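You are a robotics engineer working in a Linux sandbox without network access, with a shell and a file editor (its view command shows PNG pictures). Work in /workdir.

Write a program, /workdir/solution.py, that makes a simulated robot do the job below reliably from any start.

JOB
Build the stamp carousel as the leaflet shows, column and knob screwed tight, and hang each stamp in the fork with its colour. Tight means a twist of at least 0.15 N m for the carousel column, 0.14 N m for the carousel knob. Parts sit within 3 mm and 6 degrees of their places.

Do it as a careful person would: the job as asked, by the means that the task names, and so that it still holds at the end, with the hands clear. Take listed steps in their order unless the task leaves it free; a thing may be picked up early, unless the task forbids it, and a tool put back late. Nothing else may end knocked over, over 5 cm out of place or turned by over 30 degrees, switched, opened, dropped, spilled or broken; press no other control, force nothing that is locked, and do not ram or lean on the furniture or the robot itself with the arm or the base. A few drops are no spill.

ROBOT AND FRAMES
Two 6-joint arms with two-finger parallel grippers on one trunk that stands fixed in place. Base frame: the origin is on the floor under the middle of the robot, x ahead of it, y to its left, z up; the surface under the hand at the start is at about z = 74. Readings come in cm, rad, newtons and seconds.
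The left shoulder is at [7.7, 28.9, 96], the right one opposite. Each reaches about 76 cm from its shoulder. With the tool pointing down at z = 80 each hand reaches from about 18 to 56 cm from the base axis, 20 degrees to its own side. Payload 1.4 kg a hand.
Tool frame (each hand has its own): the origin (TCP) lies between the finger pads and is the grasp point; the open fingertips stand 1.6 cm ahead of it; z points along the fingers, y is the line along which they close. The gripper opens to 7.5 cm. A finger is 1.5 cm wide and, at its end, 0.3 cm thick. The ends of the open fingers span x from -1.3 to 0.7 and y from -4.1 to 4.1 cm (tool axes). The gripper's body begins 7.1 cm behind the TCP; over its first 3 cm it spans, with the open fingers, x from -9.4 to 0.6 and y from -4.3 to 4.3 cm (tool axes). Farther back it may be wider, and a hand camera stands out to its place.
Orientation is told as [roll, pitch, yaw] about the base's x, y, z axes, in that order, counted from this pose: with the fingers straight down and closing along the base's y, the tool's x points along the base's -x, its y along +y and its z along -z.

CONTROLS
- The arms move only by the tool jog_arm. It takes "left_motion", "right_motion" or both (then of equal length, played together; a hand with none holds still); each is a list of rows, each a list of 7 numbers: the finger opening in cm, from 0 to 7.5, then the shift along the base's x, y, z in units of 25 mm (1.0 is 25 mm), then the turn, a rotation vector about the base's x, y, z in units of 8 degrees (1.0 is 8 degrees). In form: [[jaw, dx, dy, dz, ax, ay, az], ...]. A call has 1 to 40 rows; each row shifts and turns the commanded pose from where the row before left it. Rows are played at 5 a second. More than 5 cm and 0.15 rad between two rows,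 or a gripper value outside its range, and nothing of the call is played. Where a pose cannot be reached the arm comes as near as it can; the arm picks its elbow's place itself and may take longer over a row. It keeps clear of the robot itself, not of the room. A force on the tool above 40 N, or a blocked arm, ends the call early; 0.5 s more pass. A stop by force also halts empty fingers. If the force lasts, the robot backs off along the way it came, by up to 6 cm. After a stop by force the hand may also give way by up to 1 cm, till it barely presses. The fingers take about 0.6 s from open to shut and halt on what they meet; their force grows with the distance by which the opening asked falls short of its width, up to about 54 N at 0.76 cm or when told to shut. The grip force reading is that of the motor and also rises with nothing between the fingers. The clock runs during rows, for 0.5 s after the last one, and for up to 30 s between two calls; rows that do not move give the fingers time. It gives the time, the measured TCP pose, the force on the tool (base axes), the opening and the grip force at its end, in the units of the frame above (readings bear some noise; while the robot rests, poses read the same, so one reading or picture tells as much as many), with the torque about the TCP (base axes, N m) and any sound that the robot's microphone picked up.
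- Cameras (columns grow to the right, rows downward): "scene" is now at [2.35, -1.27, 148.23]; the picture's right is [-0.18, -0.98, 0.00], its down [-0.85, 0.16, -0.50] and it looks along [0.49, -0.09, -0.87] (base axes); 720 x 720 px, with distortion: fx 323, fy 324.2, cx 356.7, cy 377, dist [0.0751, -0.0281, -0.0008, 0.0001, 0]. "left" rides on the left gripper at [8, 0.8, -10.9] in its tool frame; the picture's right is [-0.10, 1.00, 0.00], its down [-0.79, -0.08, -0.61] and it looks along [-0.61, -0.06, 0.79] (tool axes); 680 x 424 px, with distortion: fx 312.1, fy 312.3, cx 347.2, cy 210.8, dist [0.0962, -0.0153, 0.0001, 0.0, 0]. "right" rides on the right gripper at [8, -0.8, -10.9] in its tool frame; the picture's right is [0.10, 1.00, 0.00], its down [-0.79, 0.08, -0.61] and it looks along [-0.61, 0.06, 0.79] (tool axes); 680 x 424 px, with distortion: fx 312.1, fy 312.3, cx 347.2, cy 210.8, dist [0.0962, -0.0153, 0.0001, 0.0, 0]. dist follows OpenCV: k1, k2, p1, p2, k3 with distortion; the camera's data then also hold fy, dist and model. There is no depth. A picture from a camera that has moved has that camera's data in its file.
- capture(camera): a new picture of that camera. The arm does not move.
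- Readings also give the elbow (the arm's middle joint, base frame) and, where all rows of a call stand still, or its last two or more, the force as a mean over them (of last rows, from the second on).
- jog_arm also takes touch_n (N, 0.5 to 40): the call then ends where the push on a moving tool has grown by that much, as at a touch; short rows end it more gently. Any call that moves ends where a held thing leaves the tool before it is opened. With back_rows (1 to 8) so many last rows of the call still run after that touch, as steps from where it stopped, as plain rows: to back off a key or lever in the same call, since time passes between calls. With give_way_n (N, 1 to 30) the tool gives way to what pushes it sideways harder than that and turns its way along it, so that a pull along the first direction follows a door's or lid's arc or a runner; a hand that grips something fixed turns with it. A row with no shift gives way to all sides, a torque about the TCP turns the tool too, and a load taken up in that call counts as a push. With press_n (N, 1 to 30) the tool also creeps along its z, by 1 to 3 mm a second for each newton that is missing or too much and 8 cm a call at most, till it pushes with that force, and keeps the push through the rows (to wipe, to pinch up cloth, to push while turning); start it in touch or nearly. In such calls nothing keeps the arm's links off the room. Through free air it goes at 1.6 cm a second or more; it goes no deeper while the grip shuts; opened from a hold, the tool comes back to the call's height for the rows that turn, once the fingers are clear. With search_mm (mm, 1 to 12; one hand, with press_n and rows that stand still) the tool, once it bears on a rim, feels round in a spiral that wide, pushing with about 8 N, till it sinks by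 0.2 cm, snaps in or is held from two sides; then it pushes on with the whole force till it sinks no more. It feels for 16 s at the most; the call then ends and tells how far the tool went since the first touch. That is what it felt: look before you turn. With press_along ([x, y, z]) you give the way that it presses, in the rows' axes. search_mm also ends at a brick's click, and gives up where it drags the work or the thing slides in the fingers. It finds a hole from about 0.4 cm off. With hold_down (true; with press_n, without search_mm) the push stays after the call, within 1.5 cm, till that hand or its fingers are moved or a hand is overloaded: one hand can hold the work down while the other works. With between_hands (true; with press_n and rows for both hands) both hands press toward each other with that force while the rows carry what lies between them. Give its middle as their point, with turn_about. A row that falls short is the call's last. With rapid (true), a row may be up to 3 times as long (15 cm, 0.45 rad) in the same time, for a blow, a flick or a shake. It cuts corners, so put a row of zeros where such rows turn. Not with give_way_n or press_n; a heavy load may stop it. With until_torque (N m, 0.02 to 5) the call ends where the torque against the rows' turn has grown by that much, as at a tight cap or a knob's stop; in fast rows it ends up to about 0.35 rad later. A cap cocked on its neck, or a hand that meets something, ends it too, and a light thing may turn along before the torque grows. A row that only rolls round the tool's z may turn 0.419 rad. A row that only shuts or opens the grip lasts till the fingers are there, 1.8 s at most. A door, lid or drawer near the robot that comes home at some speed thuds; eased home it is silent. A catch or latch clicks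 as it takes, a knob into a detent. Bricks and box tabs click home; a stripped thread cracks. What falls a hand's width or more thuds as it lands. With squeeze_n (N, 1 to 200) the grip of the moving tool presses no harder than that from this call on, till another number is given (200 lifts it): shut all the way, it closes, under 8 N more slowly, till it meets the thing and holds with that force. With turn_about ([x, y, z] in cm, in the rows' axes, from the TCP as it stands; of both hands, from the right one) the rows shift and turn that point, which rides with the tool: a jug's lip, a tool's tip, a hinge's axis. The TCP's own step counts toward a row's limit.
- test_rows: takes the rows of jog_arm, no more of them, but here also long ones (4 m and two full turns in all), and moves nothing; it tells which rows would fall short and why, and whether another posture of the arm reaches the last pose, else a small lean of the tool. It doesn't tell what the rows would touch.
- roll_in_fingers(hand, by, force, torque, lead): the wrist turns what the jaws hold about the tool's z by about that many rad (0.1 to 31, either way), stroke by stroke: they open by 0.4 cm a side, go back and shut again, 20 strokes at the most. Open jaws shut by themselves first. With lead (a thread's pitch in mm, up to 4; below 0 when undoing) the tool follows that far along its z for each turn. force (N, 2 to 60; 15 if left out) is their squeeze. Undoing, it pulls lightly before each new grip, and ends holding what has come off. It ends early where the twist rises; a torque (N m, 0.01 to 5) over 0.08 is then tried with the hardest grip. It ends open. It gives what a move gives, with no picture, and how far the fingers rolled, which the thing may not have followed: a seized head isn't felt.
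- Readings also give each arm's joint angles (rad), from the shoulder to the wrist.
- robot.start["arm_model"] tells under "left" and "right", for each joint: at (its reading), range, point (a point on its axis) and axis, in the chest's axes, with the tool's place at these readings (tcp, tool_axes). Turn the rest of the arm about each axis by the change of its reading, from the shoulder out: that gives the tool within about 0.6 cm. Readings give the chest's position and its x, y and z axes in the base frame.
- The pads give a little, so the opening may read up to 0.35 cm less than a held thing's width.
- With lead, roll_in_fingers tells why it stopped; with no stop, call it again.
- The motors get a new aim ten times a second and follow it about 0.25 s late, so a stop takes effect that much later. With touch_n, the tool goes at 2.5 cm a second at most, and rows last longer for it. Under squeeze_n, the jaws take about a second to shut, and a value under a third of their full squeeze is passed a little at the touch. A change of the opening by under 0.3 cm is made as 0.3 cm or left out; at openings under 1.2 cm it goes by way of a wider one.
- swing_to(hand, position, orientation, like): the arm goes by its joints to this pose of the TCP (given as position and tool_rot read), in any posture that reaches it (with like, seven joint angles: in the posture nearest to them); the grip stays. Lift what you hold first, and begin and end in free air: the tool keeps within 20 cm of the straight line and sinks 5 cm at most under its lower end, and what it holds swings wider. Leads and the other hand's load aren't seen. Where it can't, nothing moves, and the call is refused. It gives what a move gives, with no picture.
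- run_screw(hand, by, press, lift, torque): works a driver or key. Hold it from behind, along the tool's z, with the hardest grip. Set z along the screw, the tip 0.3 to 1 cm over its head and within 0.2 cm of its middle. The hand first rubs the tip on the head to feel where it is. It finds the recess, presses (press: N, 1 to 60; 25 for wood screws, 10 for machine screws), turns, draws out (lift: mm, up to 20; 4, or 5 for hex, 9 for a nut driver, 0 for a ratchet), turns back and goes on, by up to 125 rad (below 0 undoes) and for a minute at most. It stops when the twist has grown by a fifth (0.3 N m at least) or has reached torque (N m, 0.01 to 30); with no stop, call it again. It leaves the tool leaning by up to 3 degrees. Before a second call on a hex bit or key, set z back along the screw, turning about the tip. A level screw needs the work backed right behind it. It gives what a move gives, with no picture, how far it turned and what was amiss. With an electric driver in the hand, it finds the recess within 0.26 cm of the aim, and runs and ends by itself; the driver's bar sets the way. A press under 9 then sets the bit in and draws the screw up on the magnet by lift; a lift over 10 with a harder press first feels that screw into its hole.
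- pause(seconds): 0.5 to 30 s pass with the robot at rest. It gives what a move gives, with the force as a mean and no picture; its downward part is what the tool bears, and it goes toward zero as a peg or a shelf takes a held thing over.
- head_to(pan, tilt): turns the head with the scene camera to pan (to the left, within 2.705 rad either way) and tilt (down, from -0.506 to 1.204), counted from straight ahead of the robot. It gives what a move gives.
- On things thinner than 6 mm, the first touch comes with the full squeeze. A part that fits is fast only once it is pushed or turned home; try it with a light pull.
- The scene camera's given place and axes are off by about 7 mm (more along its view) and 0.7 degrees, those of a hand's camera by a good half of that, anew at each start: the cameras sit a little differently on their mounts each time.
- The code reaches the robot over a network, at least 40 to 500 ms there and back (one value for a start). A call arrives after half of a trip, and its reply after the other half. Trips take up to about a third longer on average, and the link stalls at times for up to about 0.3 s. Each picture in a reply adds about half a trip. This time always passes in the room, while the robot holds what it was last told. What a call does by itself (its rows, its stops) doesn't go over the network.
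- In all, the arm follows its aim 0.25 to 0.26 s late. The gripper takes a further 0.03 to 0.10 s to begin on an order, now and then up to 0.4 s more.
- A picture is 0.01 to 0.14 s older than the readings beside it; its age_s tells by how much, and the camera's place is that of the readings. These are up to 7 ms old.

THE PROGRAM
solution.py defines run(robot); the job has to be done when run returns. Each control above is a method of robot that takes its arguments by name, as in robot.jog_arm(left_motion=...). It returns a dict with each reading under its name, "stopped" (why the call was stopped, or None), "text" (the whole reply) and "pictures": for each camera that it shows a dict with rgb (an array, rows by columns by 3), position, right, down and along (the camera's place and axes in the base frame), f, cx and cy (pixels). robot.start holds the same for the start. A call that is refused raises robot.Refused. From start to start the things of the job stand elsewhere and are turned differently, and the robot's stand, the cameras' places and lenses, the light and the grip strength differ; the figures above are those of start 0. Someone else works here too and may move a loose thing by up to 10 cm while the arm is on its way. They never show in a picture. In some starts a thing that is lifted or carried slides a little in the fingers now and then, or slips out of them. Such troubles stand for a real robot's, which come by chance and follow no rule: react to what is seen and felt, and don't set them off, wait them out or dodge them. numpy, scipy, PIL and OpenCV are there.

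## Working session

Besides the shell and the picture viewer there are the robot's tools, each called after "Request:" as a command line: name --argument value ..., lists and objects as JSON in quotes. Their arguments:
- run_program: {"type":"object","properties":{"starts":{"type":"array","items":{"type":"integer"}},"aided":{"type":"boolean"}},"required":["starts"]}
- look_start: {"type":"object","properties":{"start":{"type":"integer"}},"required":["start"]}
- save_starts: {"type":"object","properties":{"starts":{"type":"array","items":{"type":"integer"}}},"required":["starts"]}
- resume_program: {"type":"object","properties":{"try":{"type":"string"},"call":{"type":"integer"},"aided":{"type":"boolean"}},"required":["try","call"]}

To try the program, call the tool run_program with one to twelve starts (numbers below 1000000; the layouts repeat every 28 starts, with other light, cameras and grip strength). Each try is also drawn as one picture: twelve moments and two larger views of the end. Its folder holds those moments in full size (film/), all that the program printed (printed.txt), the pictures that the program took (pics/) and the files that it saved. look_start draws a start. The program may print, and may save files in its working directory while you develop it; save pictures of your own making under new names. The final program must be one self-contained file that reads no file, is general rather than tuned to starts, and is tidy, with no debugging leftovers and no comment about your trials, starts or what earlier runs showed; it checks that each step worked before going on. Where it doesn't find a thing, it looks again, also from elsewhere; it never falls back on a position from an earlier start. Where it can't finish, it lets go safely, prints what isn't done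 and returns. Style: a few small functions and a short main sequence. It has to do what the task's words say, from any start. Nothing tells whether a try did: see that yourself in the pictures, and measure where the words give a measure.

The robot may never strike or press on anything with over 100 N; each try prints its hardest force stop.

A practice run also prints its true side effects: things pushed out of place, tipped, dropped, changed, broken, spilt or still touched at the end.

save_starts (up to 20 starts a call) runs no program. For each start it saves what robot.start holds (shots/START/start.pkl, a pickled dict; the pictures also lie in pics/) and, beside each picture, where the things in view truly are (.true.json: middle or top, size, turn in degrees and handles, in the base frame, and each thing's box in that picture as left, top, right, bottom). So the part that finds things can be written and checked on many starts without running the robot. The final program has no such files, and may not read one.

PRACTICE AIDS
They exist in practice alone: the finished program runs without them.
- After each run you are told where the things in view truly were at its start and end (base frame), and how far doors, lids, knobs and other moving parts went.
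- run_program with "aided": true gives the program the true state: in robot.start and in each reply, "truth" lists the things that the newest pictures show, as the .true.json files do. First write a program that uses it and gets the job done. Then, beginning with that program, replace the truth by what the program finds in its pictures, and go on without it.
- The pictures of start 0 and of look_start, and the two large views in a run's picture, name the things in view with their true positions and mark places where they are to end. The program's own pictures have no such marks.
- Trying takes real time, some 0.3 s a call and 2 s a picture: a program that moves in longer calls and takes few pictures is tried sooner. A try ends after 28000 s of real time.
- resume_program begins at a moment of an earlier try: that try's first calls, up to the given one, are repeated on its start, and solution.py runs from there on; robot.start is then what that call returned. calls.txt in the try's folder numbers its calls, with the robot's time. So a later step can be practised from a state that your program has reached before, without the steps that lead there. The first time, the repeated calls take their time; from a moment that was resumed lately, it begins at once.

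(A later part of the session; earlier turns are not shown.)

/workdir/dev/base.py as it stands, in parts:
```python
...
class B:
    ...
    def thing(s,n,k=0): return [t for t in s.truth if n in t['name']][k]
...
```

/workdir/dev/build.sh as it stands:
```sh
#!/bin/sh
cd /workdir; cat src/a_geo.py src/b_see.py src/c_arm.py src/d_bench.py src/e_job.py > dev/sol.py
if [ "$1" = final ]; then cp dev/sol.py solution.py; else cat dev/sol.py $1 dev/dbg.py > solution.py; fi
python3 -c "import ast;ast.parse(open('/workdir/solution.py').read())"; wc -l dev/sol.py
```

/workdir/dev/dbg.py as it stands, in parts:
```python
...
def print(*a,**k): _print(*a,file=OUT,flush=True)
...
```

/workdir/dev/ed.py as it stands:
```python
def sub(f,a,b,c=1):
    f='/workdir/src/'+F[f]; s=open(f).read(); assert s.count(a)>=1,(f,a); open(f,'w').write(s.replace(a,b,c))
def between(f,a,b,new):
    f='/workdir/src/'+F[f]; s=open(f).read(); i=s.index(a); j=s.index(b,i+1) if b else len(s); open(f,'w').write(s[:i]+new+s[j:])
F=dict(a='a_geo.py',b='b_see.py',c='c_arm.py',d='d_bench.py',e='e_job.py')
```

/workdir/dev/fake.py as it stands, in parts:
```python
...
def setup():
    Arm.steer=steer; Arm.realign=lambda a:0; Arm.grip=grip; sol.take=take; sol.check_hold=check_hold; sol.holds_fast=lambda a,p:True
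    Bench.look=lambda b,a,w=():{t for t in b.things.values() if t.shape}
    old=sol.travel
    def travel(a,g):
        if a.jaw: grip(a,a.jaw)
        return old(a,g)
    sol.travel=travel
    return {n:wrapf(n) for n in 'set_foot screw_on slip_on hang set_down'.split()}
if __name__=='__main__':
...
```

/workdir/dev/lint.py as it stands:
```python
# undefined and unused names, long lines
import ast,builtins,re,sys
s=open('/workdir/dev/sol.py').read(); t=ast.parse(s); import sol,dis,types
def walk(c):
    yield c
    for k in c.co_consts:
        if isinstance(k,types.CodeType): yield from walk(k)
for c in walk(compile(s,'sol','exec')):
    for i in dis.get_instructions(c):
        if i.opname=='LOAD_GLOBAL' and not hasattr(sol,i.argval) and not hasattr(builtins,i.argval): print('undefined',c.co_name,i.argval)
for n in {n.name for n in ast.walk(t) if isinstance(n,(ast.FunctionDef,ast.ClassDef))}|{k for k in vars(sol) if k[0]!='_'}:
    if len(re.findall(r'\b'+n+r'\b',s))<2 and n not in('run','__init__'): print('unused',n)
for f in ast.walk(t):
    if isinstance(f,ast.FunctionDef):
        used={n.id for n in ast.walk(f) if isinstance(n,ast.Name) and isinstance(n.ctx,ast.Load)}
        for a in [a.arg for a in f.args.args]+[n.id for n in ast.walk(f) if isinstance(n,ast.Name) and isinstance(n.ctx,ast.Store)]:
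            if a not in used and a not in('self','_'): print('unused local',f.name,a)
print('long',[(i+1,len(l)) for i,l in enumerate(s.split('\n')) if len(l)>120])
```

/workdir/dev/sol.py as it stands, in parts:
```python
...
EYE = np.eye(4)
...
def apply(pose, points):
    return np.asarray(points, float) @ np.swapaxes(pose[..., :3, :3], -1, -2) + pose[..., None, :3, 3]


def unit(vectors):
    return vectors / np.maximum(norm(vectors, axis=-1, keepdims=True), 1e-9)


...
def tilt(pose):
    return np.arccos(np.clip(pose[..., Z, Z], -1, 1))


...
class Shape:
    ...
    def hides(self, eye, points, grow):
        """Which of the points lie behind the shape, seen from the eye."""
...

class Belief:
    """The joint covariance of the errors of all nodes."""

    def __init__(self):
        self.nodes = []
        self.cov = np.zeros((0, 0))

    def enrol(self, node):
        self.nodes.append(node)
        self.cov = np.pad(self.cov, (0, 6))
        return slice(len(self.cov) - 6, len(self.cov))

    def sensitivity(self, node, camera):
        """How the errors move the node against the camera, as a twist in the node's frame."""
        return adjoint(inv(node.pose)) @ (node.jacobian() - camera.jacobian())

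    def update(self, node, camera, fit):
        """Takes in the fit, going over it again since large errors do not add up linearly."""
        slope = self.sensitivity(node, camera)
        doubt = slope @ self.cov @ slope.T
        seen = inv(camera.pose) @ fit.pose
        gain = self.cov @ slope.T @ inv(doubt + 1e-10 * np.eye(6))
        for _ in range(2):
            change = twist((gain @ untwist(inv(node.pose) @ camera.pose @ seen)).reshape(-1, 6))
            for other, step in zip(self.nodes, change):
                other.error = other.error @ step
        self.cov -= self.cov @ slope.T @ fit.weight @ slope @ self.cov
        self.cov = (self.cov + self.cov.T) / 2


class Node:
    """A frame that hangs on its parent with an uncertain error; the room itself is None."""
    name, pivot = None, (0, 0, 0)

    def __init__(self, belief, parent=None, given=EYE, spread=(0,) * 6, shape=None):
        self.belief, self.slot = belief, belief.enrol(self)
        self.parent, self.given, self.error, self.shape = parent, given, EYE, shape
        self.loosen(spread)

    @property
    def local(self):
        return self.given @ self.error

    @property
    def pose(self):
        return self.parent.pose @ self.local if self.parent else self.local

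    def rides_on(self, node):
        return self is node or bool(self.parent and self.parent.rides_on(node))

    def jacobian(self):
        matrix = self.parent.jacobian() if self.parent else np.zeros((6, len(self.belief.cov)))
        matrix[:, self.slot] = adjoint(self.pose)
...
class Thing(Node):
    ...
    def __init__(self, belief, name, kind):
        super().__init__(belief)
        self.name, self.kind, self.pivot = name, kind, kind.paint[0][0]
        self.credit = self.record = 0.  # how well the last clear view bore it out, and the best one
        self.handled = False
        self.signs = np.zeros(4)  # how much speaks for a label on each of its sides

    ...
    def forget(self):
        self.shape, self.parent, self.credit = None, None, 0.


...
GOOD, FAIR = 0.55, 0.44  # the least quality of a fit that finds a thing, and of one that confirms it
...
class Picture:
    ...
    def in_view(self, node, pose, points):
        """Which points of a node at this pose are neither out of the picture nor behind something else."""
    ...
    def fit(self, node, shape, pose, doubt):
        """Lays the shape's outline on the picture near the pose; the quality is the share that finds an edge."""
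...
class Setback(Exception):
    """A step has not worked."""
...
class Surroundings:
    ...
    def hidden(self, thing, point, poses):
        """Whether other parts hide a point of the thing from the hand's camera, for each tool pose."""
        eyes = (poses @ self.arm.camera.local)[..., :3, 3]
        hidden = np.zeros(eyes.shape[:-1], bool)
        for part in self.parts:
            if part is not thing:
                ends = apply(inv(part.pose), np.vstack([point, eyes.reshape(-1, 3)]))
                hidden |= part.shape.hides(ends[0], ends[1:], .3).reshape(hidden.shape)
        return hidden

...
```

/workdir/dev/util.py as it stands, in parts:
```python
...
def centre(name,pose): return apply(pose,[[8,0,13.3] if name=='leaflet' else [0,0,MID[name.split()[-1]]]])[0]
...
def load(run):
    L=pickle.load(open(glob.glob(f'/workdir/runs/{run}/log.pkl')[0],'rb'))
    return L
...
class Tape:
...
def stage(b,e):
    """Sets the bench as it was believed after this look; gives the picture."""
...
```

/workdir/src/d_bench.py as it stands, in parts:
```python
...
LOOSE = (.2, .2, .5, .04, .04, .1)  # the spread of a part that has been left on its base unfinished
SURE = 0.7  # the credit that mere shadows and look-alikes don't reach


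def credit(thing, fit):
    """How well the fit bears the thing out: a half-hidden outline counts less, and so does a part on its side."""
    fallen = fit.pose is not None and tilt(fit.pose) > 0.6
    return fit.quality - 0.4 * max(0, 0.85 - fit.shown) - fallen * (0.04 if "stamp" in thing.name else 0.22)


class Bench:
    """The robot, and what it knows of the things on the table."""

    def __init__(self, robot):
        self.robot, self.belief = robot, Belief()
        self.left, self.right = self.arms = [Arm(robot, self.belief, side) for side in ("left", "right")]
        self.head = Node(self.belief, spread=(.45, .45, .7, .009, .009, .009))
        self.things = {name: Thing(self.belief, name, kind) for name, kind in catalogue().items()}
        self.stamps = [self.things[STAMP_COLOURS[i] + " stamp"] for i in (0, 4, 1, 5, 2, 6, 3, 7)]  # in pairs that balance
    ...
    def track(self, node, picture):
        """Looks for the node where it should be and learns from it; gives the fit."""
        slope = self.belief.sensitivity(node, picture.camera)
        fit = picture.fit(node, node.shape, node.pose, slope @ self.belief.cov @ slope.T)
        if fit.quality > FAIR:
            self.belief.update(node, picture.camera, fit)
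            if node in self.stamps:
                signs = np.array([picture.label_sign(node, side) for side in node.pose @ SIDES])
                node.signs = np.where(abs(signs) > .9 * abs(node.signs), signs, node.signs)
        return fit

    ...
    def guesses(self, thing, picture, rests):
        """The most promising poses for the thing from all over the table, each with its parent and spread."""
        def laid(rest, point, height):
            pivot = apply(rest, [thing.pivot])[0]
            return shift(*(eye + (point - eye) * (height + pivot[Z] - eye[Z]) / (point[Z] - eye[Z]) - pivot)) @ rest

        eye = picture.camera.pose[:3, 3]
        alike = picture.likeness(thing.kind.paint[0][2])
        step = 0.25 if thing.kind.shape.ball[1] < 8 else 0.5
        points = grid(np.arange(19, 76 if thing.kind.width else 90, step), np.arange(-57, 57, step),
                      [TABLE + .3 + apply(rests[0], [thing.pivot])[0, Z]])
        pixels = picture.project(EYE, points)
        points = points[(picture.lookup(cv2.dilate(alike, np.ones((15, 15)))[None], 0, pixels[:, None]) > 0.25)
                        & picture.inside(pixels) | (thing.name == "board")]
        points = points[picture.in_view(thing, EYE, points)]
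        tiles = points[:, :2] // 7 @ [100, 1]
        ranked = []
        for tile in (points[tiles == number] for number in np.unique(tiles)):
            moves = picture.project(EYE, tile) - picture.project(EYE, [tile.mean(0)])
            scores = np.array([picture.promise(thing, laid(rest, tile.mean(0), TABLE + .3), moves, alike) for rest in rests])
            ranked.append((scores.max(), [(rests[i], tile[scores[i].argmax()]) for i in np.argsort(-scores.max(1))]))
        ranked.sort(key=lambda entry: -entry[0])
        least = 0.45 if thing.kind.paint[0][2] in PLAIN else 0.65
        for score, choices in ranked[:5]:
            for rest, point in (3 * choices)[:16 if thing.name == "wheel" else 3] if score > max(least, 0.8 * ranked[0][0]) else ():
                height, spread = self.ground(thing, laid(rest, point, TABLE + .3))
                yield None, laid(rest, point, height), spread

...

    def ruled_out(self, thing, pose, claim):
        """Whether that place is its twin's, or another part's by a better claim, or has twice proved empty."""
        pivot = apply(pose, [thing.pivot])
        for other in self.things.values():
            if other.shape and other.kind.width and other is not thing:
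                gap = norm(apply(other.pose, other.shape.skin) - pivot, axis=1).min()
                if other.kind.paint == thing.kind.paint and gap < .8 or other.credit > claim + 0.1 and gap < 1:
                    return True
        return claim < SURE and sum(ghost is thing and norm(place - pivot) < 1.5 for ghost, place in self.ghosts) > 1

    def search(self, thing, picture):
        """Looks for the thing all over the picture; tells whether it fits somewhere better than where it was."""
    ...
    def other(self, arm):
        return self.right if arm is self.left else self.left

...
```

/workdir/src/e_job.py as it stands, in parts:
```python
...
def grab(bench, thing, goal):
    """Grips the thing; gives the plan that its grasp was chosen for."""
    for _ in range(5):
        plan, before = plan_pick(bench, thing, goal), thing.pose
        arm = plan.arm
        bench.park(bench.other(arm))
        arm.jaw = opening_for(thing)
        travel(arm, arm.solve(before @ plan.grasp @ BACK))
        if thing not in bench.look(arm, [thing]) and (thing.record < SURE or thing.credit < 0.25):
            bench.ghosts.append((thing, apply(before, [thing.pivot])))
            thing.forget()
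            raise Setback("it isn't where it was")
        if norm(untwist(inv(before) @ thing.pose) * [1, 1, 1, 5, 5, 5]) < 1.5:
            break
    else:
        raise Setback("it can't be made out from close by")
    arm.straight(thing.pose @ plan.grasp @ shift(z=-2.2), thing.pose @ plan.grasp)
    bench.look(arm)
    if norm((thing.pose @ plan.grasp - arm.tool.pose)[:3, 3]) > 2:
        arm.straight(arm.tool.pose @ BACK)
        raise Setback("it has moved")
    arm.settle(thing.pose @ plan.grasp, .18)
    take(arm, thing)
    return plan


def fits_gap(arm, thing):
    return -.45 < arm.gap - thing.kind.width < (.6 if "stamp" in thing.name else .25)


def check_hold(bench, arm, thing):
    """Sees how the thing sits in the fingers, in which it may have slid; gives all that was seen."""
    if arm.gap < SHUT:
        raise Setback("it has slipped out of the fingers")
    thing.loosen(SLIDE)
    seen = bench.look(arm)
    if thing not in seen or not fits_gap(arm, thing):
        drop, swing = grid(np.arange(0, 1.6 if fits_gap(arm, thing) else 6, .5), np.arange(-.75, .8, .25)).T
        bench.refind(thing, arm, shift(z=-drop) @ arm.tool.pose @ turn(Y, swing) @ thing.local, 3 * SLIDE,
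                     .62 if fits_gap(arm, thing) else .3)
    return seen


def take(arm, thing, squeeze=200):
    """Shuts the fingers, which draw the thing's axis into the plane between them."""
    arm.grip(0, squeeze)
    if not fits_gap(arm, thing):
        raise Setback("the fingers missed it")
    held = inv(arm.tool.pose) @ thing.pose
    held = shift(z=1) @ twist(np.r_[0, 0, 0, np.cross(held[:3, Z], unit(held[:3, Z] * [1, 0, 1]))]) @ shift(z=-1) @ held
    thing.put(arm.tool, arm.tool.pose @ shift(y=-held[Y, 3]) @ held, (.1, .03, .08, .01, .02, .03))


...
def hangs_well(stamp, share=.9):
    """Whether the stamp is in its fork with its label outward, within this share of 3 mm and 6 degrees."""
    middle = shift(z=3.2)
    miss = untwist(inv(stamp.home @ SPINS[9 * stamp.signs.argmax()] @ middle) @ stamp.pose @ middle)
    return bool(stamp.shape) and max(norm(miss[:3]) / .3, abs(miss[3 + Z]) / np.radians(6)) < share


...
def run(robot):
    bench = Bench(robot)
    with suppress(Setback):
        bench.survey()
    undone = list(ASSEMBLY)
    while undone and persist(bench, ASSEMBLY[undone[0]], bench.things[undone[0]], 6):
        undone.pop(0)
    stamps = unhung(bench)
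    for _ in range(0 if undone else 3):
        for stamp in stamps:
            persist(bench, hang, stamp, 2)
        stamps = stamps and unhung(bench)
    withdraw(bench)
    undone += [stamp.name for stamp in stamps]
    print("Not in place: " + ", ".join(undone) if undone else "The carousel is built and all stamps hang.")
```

View /workdir/view/a.png

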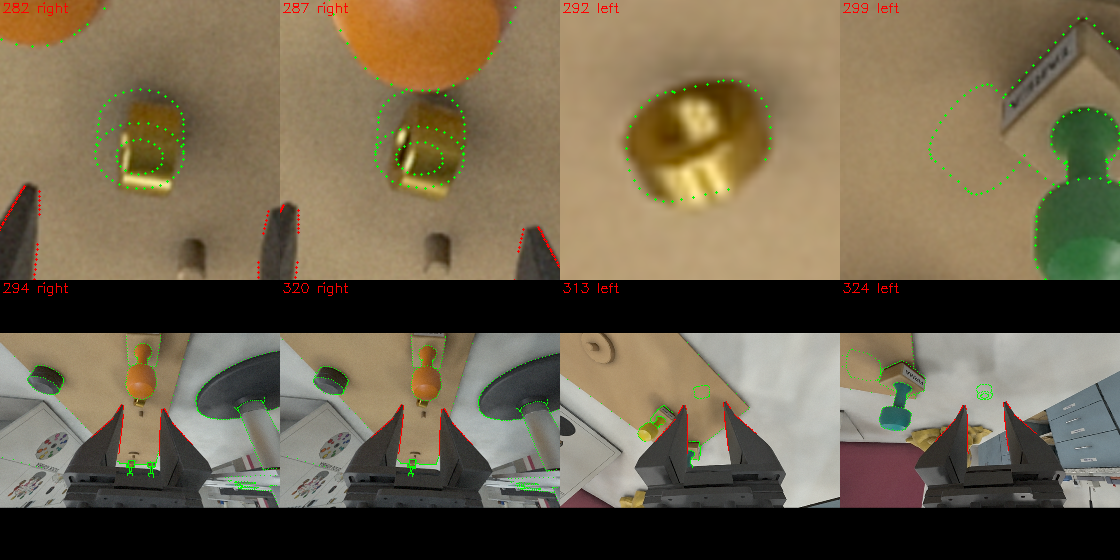

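```bash
cd /workdir/dev; python3 hg.py 026_start9 yellow 618 640 | cut -c1-125;  python3 hg.py 026_start9 green 735 748| cut -c1-125; python3 hg.py 026_start18 yellow 648 662| cut -c1-125; python3 hg.py 026_start3 orange 530 545| cut -c1-125; python3 lg.py 026_start18 455 466 red | cut -c1-120; grep TEXT ../runs/026_start18/say.txt | cut -c1-250;  python3 - <<'E'
from util import *
import re
L=load('026_start18'); print([l for l in L[462]['reply']['text'].split('\n') if 'reach' in l])
E
```

```text
625 l true 6.72 0.06 -2.30 s-6 t4 w-127/t2 | est 6.83 -0.18 -2.32 t1 neck 6.84 whe:0.84/0.5 z[ 0.1 -0.5 -0.9] y[-1.  -0.1  0.
626 l true 6.72 0.06 -2.30 s-6 t4 w-127/t2 | est 6.82 -0.19 -2.32 t1 neck 6.83  z[ 0.1 -0.5 -0.9] y[-1.  -0.1  0. ]
630 l true 6.78 -0.02 -2.20 s-6 t0 w-127/t0 | est 6.84 -0.07 -2.23 t1 neck 6.82 whe:0.86/0.6 yel:1.00/0.6 z[ 0.  -0.5 -0.9] y
633 s true 6.78 -0.02 -2.20 s-6 t0 w-127/t0 | est 6.84 -0.07 -2.23 t1 neck 6.82 whe:0.90/0.8 yel:1.00/0.3
634 s true 6.78 -0.02 -2.20 s-6 t0 w-127/t0 | est 6.84 -0.06 -2.23 t1 neck 6.82 whe:0.90/0.8 yel:1.00/0.3
636 r true 6.78 -0.02 -2.20 s-6 t0 w-127/t0 | est 6.84 -0.07 -2.22 t1 neck 6.82 whe:0.90/0.5 yel:0.97/0.3 z[ 0.2  0.2 -1. ] y
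638 r true 6.78 -0.14 -2.30 s-7 t1 w-126/t1 | est 6.84 -0.07 -2.25 t1 neck 6.82 whe:0.85/0.4 yel:0.92/0.2 z[ 0.2  0.2 -1. ] y
737 l true 6.18 -0.25 -2.10 s11 t22 w-142/t3 | est 6.65 0.40 -1.56 t3 neck 6.65 whe:0.82/0.6 gre:0.91/0.3 z[-0.3 -0.7 -0.7] y
741 l true 6.44 -0.09 -2.20 s8 t0 w-128/t0 | est 6.45 0.03 -2.22 t0 neck 6.44 whe:0.67/0.7 gre:0.95/0.6 z[-0.5 -0.6 -0.7] y[-
744 s true 6.44 -0.09 -2.20 s8 t0 w-128/t0 | est 6.45 0.03 -2.23 t0 neck 6.44 whe:0.87/0.7 gre:1.00/0.4
745 s true 6.44 -0.09 -2.20 s8 t0 w-128/t0 | est 6.45 0.03 -2.23 t0 neck 6.45 whe:0.88/0.7 gre:1.00/0.4
747 r true 6.44 -0.09 -2.20 s8 t0 w-128/t0 | est 6.45 0.03 -2.22 t0 neck 6.45 whe:0.91/0.4 gre:1.00/0.2 z[ 0.4  0.2 -0.9] y[-
650 l true 6.80 0.08 -2.30 s3 t2 w-115/t3 | est 6.90 -0.00 -1.92 t1 neck 6.87 whe:0.89/0.4 yel:0.81/0.2 z[ 0.4 -0.3 -0.9] y[ 
654 l true 6.84 -0.13 -2.20 s3 t0 w-114/t0 | est 6.89 -0.09 -2.23 t0 neck 6.89 whe:0.80/0.4 yel:0.97/0.3 z[ 0.3 -0.4 -0.9] y[
657 s true 6.84 -0.13 -2.20 s3 t0 w-114/t0 | est 6.88 -0.08 -2.24 t0 neck 6.88 whe:0.85/0.8 yel:0.98/0.4
658 s true 6.84 -0.13 -2.20 s3 t0 w-114/t0 | est 6.88 -0.08 -2.25 t0 neck 6.88 whe:0.85/0.8 yel:0.97/0.3
660 r true 6.84 -0.13 -2.20 s3 t0 w-114/t0 | est 6.88 -0.07 -2.23 t0 neck 6.88 whe:0.90/0.4 yel:0.97/0.3 z[ 0.2  0.2 -1. ] y[
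533 r true 6.09 -0.19 -1.80 s4 t35 w-110/t3 | est 7.21 0.17 -2.30 t3 neck 7.13 whe:0.87/0.5 ora:0.53/0.5 z[-0.5 -0.2 -0.8] y[
537 r true 6.76 -0.06 -2.20 s3 t0 w-111/t0 | est 6.89 -0.04 -2.23 t0 neck 6.89 whe:0.77/0.5 ora:0.96/0.8 z[-0.6 -0.2 -0.8] y[
540 s true 6.76 -0.06 -2.20 s3 t0 w-111/t0 | est 6.88 -0.04 -2.25 t0 neck 6.88 whe:0.87/0.8 ora:0.98/0.4
541 s true 6.76 -0.06 -2.20 s3 t0 w-111/t0 | est 6.87 -0.04 -2.26 t0 neck 6.87 whe:0.88/0.8 ora:0.97/0.3
543 r true 6.76 -0.06 -2.20 s3 t0 w-111/t0 | est 6.85 -0.04 -2.23 t1 neck 6.86 whe:0.86/0.7 ora:0.90/0.6 z[-0.1  0.3 -0.9] y[
455 911s l 1 31.3,-13.3,87.3 g2.1 F-2,-2,2 T0.08   
456 912s l 1 31.4,-13.2,87.4 g2.1 F0,0,1 T0.02   
457 913s l 1 31.3,-13.3,87.4 g2.1 F-1,0,0 T0.00   
458 916s l 7 31.4,-13.3,87.3 g2.1 F-1,0,2 T0.04   
459 LOOK l red:.65/.4 |red [31.9,-13.2,84.9] t33 e[-1.36,.45,-.18] t2 y-22/2
460 917s l 1 31.4,-13.3,87.4 g2.1 F0,1,1 T0.03   
461 919s l 2 31.3,-13.6,87.5 g4.6 F-1,0,1 T0.04   
462 920s l 7 28.6,-14.1,89.7 g4.6 F0,2,-1 T-0.04   
463 929s l 33 26.8,34.9,97.0 g4.6 F0,-1,-1 T0.06   
464 930s l 0 26.9,35.0,96.9 g4.6 F-2,-2,-2 T0.05   
465 LOOK s red:.90/.4 |red [30.6,-13.5,84.3] t0 e[-.0,.52,-.15] t3 y-35/15
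['left hand out of reach, approached as far as the arm can: row 4 (row 4: the arm would meet the other arm; short by 1.0 cm and 0.035 rad)']
```

```bash
cd /workdir/dev; python3 hg.py 026_start9 green 700 738 | cut -c1-135; echo; python3 hg.py 026_start3 orange 490 534| cut -c1-135; echo; python3 hg.py 026_start18 red 415 460| cut -c1-135; echo; python3 hg.py 026_start9 yellow 585 626 | cut -c1-135; echo;  python3 hg.py 026_start18 yellow 615 651| cut -c1-135
```

```text
700 s true 14.14 34.74 -8.70 s29 t0 w-128/t0 | est 14.34 34.81 -8.72 t0 neck 14.35 whe:0.89/0.7 gre:0.82/1.0
701 s true 14.14 34.74 -8.70 s29 t0 w-128/t0 | est 14.34 34.81 -8.71 t0 neck 14.35 whe:0.88/0.7 gre:0.82/1.0
703 l true 14.14 34.74 -8.70 s29 t0 w-128/t0 | est 14.34 34.81 -8.71 t0 neck 14.35 gre:0.93/1.0 z[ 0.   0.4 -0.9] y[ 1. -0. -0.]
705 l true 14.14 34.74 -8.70 s29 t0 w-128/t0 | est 14.34 34.81 -8.71 t0 neck 14.35 gre:0.84/1.0 z[ 0.   0.4 -0.9] y[ 1. -0. -0.]
708 l true 14.24 34.72 -5.40 s29 t2 w-128/t0 | est 14.47 34.78 -5.52 t1 neck 14.49 gre:0.92/0.4 z[ 0.   0.4 -0.9] y[ 1. -0. -0.]
710 l true 10.51 0.22 -1.20 s1 t1 w-128/t0 | est 10.62 0.11 -1.16 t1 neck 10.61 whe:0.89/0.4 gre:0.97/0.4 z[-0.2 -0.4 -0.9] y[-0.9  0.5
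713 l true 6.64 -0.11 -0.80 s1 t1 w-128/t0 | est 6.80 -0.07 -0.76 t1 neck 6.77 whe:0.94/0.5 gre:1.00/0.4 z[-0.2 -0.4 -0.9] y[-0.9  0.5 
720 l true 6.52 -0.18 -2.20 s2 t1 w-129/t0 | est 6.62 -0.10 -2.14 t1 neck 6.60 whe:0.89/0.5 z[-0.2 -0.4 -0.9] y[-0.9  0.5  0. ]
721 l true 6.52 -0.18 -2.20 s2 t1 w-129/t0 | est 7.00 0.59 -1.57 t21 neck 6.73 gre:0.95/0.3 z[-0.2 -0.4 -0.9] y[-0.9  0.5  0. ]
728 l true 6.40 -0.30 -2.10 s10 t23 w-135/t3 | est 6.88 0.42 -1.55 t5 neck 6.84 whe:0.83/0.6 gre:0.93/0.3 z[-0.3 -0.7 -0.7] y[-0.9  0.4
737 l true 6.18 -0.25 -2.10 s11 t22 w-142/t3 | est 6.65 0.40 -1.56 t3 neck 6.65 whe:0.82/0.6 gre:0.91/0.3 z[-0.3 -0.7 -0.7] y[-0.9  0.4

492 s true 18.61 4.28 -8.70 s-29 t0 w-116/t0 | est 18.63 4.41 -8.79 t0 neck 18.63 whe:0.87/0.9 ora:0.89/1.0
493 s true 18.61 4.28 -8.70 s-29 t0 w-116/t0 | est 18.62 4.41 -8.80 t0 neck 18.62 whe:0.87/0.9 ora:0.91/1.0
495 r true 18.61 4.28 -8.70 s-29 t0 w-116/t0 | est 18.62 4.41 -8.80 t0 neck 18.62 ora:0.67/1.0 z[-0.  0. -1.] y[-0.2 -1.  -0. ]
497 r true 18.61 4.28 -8.70 s-29 t0 w-116/t0 | est 18.62 4.41 -8.80 t0 neck 18.62 ora:0.66/1.0 z[-0. -0. -1.] y[-0.2 -1.   0. ]
500 r true 18.67 4.46 -5.60 s-29 t1 w-116/t0 | est 18.63 4.57 -5.74 t1 neck 18.64 ora:0.78/0.7 z[-0. -0. -1.] y[-0.2 -1.   0. ]
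502 r true 10.44 -0.10 -0.80 s1 t1 w-116/t0 | est 10.53 -0.03 -0.77 t1 neck 10.52 whe:0.93/0.3 ora:0.90/0.7 z[-0. -0. -1.] y[-0.4  0.9 
505 r true 6.33 0.03 -0.90 s-2 t1 w-114/t0 | est 6.39 0.05 -0.85 t1 neck 6.40 whe:0.96/0.4 ora:0.78/0.2 z[-0. -0. -1.] y[-0.3  1.   0. 
509 r true 6.46 -0.02 -2.40 s0 t1 w-113/t3 | est 6.54 0.06 -2.03 t2 neck 6.49 whe:0.93/0.4 z[ 0.  0. -1.] y[-0.3  0.9 -0. ]
510 r true 6.46 -0.02 -2.40 s0 t1 w-113/t3 | est 7.17 0.28 -1.76 t24 neck 6.62  z[ 0.  0. -1.] y[-0.3  0.9 -0. ]
520 r true 6.05 -0.18 -2.10 s0 t24 w-111/t3 | est 6.82 0.04 -1.71 t1 neck 6.80 whe:0.92/0.4 z[-0.3 -0.1 -0.9] y[-0.3  1.   0. ]
521 r true 6.05 -0.18 -2.10 s0 t24 w-111/t3 | est 7.35 0.20 -2.47 t15 neck 6.98 ora:0.56/0.4 z[-0.3 -0.1 -0.9] y[-0.3  1.   0. ]
533 r true 6.09 -0.19 -1.80 s4 t35 w-110/t3 | est 7.21 0.17 -2.30 t3 neck 7.13 whe:0.87/0.5 ora:0.53/0.5 z[-0.5 -0.2 -0.8] y[-0.3  0.9 

416 l true -27.73 -8.97 -9.30 s31 t0 w-119/t0 | est -27.91 -8.81 -9.35 t0 neck -27.91 whe:0.86/0.9 z[ 0.4  0.5 -0.7] y[-0.7  0.7  0. ]
417 r true -27.73 -8.97 -9.30 s31 t0 w-119/t0 | est -27.91 -8.82 -9.35 t0 neck -27.91 whe:0.81/0.8 red:0.98/1.0 z[-0. -0. -1.] y[ 0.3 -
422 s true -27.73 -8.97 -9.30 s31 t0 w-119/t0 | est -27.92 -8.81 -9.35 t0 neck -27.92 whe:0.77/0.9 red:0.95/1.0
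424 l true -27.73 -8.97 -9.30 s31 t0 w-119/t0 | est -27.92 -8.81 -9.35 t0 neck -27.92 red:0.93/1.0 z[ 0.3 -0.  -1. ] y[ 0.  1. -0.]
426 l true -27.73 -8.97 -9.30 s31 t0 w-119/t0 | est -27.92 -8.80 -9.35 t0 neck -27.92 red:0.93/1.0 z[ 0.2 -0.1 -1. ] y[-0.5 -0.9  0. ]
428 l true -27.73 -8.97 -9.30 s31 t0 w-119/t0 | est -27.91 -8.80 -9.35 t0 neck -27.91 red:0.87/1.0 z[ 0.2 -0.1 -1. ] y[-0.5 -0.9 -0. ]
431 l true -27.74 -8.74 -6.00 s31 t1 w-119/t0 | est -27.94 -8.61 -5.98 t1 neck -27.92 red:1.00/0.6 z[ 0.2 -0.1 -1. ] y[-0.5 -0.9 -0. ]
433 l true 10.42 0.17 -1.40 s0 t0 w-119/t0 | est 10.42 0.07 -1.36 t1 neck 10.43 whe:0.87/0.5 red:0.97/0.7 z[-0.2  0.2 -1. ] y[ 0.9  0.5
436 l true 6.62 0.12 -0.90 s-1 t1 w-118/t0 | est 6.63 0.07 -0.89 t1 neck 6.62 whe:0.86/0.6 z[-0.1  0.2 -1. ] y[0.9 0.5 0. ]
437 l true 6.62 0.12 -0.90 s-1 t1 w-118/t0 | est 6.88 -0.39 -1.15 t13 neck 6.71 red:0.96/0.3 z[-0.1  0.2 -1. ] y[0.9 0.5 0. ]
445 l true 6.23 0.26 -2.00 s-5 t14 w-114/t2 | est 6.53 -0.19 -2.09 t2 neck 6.47 whe:0.83/0.6 z[-0.2  0.4 -0.9] y[0.9 0.5 0. ]
446 l true 6.23 0.26 -2.00 s-5 t14 w-114/t2 | est 6.54 -0.18 -2.08 t2 neck 6.48  z[-0.2  0.4 -0.9] y[0.9 0.5 0. ]
451 l true 6.20 0.12 -2.10 s-6 t16 w-109/t3 | est 6.55 -0.22 -2.05 t1 neck 6.52 whe:0.75/0.6 z[-0.2  0.5 -0.9] y[0.9 0.4 0. ]
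452 l true 6.20 0.12 -2.10 s-6 t16 w-109/t3 | est 6.72 -0.89 -1.77 t19 neck 6.56 red:0.81/0.3 z[-0.2  0.5 -0.9] y[0.9 0.4 0. ]
459 l true 6.48 0.37 -1.70 s-9 t33 w-103/t3 | est 6.84 -0.72 -1.67 t2 neck 6.84 whe:0.83/0.7 red:0.65/0.4 z[-0.3  0.7 -0.7] y[0.9 0.4 0

585 l true -7.62 43.40 -8.70 s31 t0 w-120/t0 | est -7.68 43.41 -8.84 t1 neck -7.68 yel:0.92/1.0 z[-0.3  0.4 -0.9] y[ 0.7  0.7 -0. ]
592 l true -7.54 43.45 -6.30 s26 t1 w-120/t0 | est -7.62 43.50 -5.89 t1 neck -7.64 yel:0.87/0.4 z[-0.3  0.4 -0.9] y[ 0.8  0.7 -0. ]
595 l true 10.44 -0.09 -2.30 s-6 t1 w-120/t0 | est 10.38 -0.10 -1.90 t1 neck 10.39 whe:0.88/0.5 yel:0.97/0.5 z[ 0.1 -0.5 -0.9] y[-1.  -
598 l true 6.90 0.06 -1.30 s-5 t1 w-120/t0 | est 6.84 0.04 -0.85 t0 neck 6.83 whe:0.84/0.5 z[ 0.1 -0.5 -0.8] y[-1.  -0.2 -0. ]
599 l true 6.90 0.06 -1.30 s-5 t1 w-120/t0 | est 6.79 0.46 -0.96 t10 neck 6.82 yel:0.86/0.3 z[ 0.1 -0.5 -0.8] y[-1.  -0.2 -0. ]
606 l true 6.72 -0.18 -2.30 s-1 t12 w-125/t3 | est 6.71 0.33 -1.82 t3 neck 6.63 whe:0.83/0.5 yel:0.61/0.3 z[ 0.2 -0.6 -0.7] y[-1.  -0.3
615 l true 6.59 -0.20 -2.30 s-1 t13 w-129/t3 | est 6.55 0.25 -1.79 t1 neck 6.54 whe:0.85/0.5 z[ 0.2 -0.7 -0.7] y[-1.  -0.2 -0. ]
616 l true 6.59 -0.20 -2.30 s-1 t13 w-129/t3 | est 6.74 -0.40 -2.04 t16 neck 6.63  z[ 0.2 -0.7 -0.7] y[-1.  -0.2 -0. ]
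625 l true 6.72 0.06 -2.30 s-6 t4 w-127/t2 | est 6.83 -0.18 -2.32 t1 neck 6.84 whe:0.84/0.5 z[ 0.1 -0.5 -0.9] y[-1.  -0.1  0. ]

615 s true 6.51 39.46 -8.70 s3 t0 w-114/t0 | est 6.40 39.61 -8.76 t0 neck 6.41 whe:0.85/0.8 yel:0.81/1.0
616 s true 6.51 39.46 -8.70 s3 t0 w-114/t0 | est 6.40 39.61 -8.77 t0 neck 6.41 whe:0.84/0.8 yel:0.78/1.0
618 l true 6.51 39.46 -8.70 s3 t0 w-114/t0 | est 6.40 39.62 -8.77 t0 neck 6.41 yel:0.88/1.0 z[ 0.3  0.4 -0.9] y[-0.8  0.6  0. ]
620 l true 6.51 39.46 -8.70 s3 t0 w-114/t0 | est 6.40 39.62 -8.77 t0 neck 6.41 yel:0.77/1.0 z[ 0.3  0.4 -0.9] y[-0.8  0.6  0. ]
625 l true 6.65 39.41 -5.50 s5 t1 w-114/t0 | est 6.65 39.59 -5.53 t1 neck 6.64 yel:0.74/0.8 z[ 0.3  0.4 -0.9] y[-0.8  0.6 -0. ]
627 l true 10.43 -0.06 -0.90 s1 t1 w-114/t0 | est 10.54 -0.05 -0.98 t1 neck 10.54 whe:0.87/0.3 yel:0.82/0.7 z[ 0.4 -0.3 -0.9] y[ 0.6  0
630 l true 6.72 0.03 -0.80 s0 t1 w-113/t0 | est 6.78 0.03 -0.85 t1 neck 6.76 whe:0.88/0.4 yel:0.94/0.2 z[ 0.4 -0.3 -0.9] y[ 0.7  0.8 -0
636 l true 6.76 -0.06 -2.00 s2 t0 w-113/t1 | est 6.87 -0.08 -1.93 t2 neck 6.83 whe:0.89/0.4 yel:0.95/0.2 z[ 0.4 -0.3 -0.9] y[0.6 0.8 0.
642 l true 6.71 -0.08 -2.30 s3 t1 w-114/t3 | est 6.82 -0.05 -1.91 t2 neck 6.78 whe:0.89/0.4 yel:0.96/0.2 z[ 0.4 -0.3 -0.8] y[0.6 0.8 0.
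650 l true 6.80 0.08 -2.30 s3 t2 w-115/t3 | est 6.90 -0.00 -1.92 t1 neck 6.87 whe:0.89/0.4 yel:0.81/0.2 z[ 0.4 -0.3 -0.9] y[ 0.6  0.8 -
```

```bash
cd /workdir/dev; python3 - <<'E'
from ed import *
sub('b',"        self.handled = False\n","        self.shown = 0.  # the share of its outline that the last picture should show\n        self.handled = False\n")
sub('b','''    @property
    def label_odds''','''    @property
    def certain(self):
        return self.record > SURE and self.credit > 0.25

    @property
    def label_odds''')
sub('d',"SURE = 0.7  # the credit that mere shadows and look-alikes don't reach\n","")
sub('b',"class Belief:","SURE = 0.7  # a credit that mere shadows and look-alikes don't reach\n\n\nclass Belief:")
between('d','def credit(','class Bench','''def credit(thing, fit):
    """How well the fit bears the thing out: a half-hidden outline counts less, and so does an unlikely fall."""
    fallen = fit.pose is not None and tilt(fit.pose) > 0.6
    topples = thing.handled or "stamp" in thing.name
    return fit.quality - 0.4 * max(0, 0.85 - fit.shown) - fallen * (0.04 if topples else 0.22)


''')
sub('d',"""        points = points[picture.in_view(thing, EYE, points)]
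""","""        points = points[picture.in_view(thing, EYE, points) & (unit(eye - points)[:, Z] > 0.4 * bool(thing.kind.width))]
""")
sub('d',"""            if fit.quality > FAIR:
                seen.add(thing)
""","""            thing.shown = fit.shown
            if fit.quality > FAIR:
                seen.add(thing)
""")
between('d','    def ruled_out(','        for other in self.things.values():\n            if other.shape and other.kind.width and other is not thing:','''    def ruled_out(self, thing, pose, claim):
        """Whether the thing is known to be elsewhere, or the place is another part's or has twice proved empty."""
        pivot = apply(pose, [thing.pivot])
        if thing.certain and norm(apply(thing.pose, [thing.pivot]) - pivot) > 4:
            return True
''')
sub('c',"part.shape.hides(ends[0], ends[1:], .3)","part.shape.hides(ends[0], ends[1:], .7)")
sub('e',"and (thing.record < SURE or thing.credit < 0.25):","and not thing.certain:")
sub('e',"    if thing not in seen or not fits_gap(arm, thing):","    if thing not in seen and thing.shown > .25 or not fits_gap(arm, thing):")
sub('e',"max(norm(miss[:3]) / .3, abs(miss[3 + Z]) / np.radians(6)) < share","max(norm(miss[:3] / [.3, .3, 1]), abs(miss[3 + Z]) / np.radians(6)) < share")
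sub('e',"bench.things[undone[0]], 6):","bench.things[undone[0]], 10):")
sub('e',"range(0 if undone else 3)","range(0 if undone else 4)")
E
sed -i "s/'set_foot screw_on slip_on hang set_down'.split()}/'set_foot screw_on slip_on hang set_down mount_column'.split()}/" fake.py
./build.sh; python3 lint.py | grep -v long; cat > t7.py <<'E'
from util import *
L=load('026_start8'); b=Bench(Tape(L)); Bench.track=lambda *a:0
for i in (280,282,285,287,291,292,294,318,320):
    pic=stage(b,L[i]); t=b.things['second collar']; t.forget(); t.handled=True
    for o in b.things.values(): o.credit=.85*(o is not t)
    t0=time.time(); r=b.search(t,pic); print(i,r,'%.2f'%t.credit,centre('collar',t.pose),np.degrees(tilt(t.pose)).round(),'%.1fs'%(time.time()-t0))
E
python3 t7.py
```

```text
1694 dev/sol.py
280 True 0.79 [47.51 -5.94 75.65] 90.0 1.1s
282 False 0.00 [47.68 -5.97 75.2 ] 0.0 0.3s
285 True 0.81 [47.51 -5.94 75.65] 90.0 1.0s
287 True 0.56 [47.39 -6.31 75.66] 89.0 0.3s
291 True 0.81 [47.51 -5.95 75.65] 90.0 1.2s
292 True 0.88 [47.46 -5.93 75.66] 90.0 0.9s
294 True 0.72 [47.48 -5.94 75.63] 90.0 0.3s
318 True 0.90 [47.43 -5.9  75.66] 90.0 0.9s
320 True 0.73 [47.46 -5.91 75.63] 89.0 0.3s
```

```bash
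cd /workdir/dev; python3 - <<'E'
from ed import *
sub('e','''    if not fits_gap(arm, thing):
        raise Setback("the fingers missed it")
''','''    thing.handled = True
    if not fits_gap(arm, thing):
        thing.record = 0.
        raise Setback("the fingers missed it")
''')
E
grep -n "handled" ../src/*.py | cut -c1-110; grep -B1 "held thing left" ../runs/0{19,20,21,22,23,24,25,26}_*/say.txt | grep STOPPED | sed 's#../runs/0##; s#/say.txt##; s#STOPPED stopped in##; s#: the held.*##' | tr '\n' ';'
```

```text
../src/b_see.py:87:        self.handled = False
../src/d_bench.py:10:    topples = thing.handled or "stamp" in thing.name
../src/d_bench.py:94:                if thing.handled and thing.kind.base and tilt(rest) < 1]
../src/e_job.py:141:    thing.handled = True
19_start0:[408 896s]  row 21 (left hand);19_start2:[26 57s]  row 11 (right hand);19_start7:[22 50s]  row 10 (right hand);19_start9:[233 426s]  row 7 (right hand);19_start9:[410 789s]  row 8 (left hand);21_start10:[83 206s]  row 5 (right hand);21_start10:[95 228s]  row 6 (right hand);23_start14:[505 1152s]  row 7 (right hand);24_start20:[664 1459s]  row 6 (left hand);24_start21:[42 91s]  row 6 (right hand);24_start21:[62 122s]  row 6 (right hand);24_start3:[585 1152s]  row 6 (right hand);24_start8:[23 53s]  row 7 (left hand);24_start9:[397 754s]  row 5 (right hand);25_start21:[40 81s]  row 5 (right hand);26_start8:[274 476s]  row 6 (right hand);
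```

```bash
cd /workdir && dev/build.sh && cd dev && python3 lint.py | head -40; wc -l ../src/*.py src/*.py 2>/dev/null; ls; cat build.sh
```

```text
1696 dev/sol.py
long [(220, 122), (233, 123), (237, 124), (581, 122), (601, 121), (909, 123), (948, 122), (969, 125), (974, 132), (1006, 122), (1007, 121), (1027, 132), (1114, 122), (1120, 125), (1141, 127), (1163, 122), (1331, 123)]
  269 ../src/a_geo.py
  324 ../src/b_see.py
  294 ../src/c_arm.py
  200 ../src/d_bench.py
  609 ../src/e_job.py
 1696 total
D.pkl
D1.pkl
D2.2.pkl
base.py
build.sh
cal1.py
cal2.py
cal3.py
cal4.pkl
cal4.py
cal5.py
cal6.py
cal7.py
cal7_1.pkl
cal7_2.2.pkl
cal8.py
cams4.pkl
col.pkl
col.py
dbg.py
det.py
det2.py
det3.py
det4.py
det5.py
det6.py
det7.py
dims.py
ds.py
ed.py
ev.py
f2.py
f3.py
f4.py
fake.py
fin.py
fing.py
fing2.py
fing3.py
fr.py
hg.py
hs.py
hs2.pkl
hs2.py
hv.py
kin0.py
kp.py
kp2.py
lab.npy
lab.py
leaf.py
lf.py
lg.py
lint.py
mont.py
mount.pkl
mounts.pkl
mv.py
oor.py
osc.py
osc2.py
ov0.py
pl.py
pl2.py
plot.py
rp.py
se.py
se2.pkl
se2.py
sol.py
st.py
state.py
sv.py
sy.py
t1.py
t2.py
t3.py
t4.py
t5.py
t6.py
t7.py
tab.py
tq.py
tq2.py
tq3.py
util.py
vis.py
vw.py
x1.py
x2.py
x3.py
x4.py
x5.py
z1.py
zoom.py
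#!/bin/sh
cd /workdir; cat src/a_geo.py src/b_see.py src/c_arm.py src/d_bench.py src/e_job.py > dev/sol.py
if [ "$1" = final ]; then cp dev/sol.py solution.py; else cat dev/sol.py $1 dev/dbg.py > solution.py; fi
python3 -c "import ast;ast.parse(open('/workdir/solution.py').read())"; wc -l dev/sol.py
```

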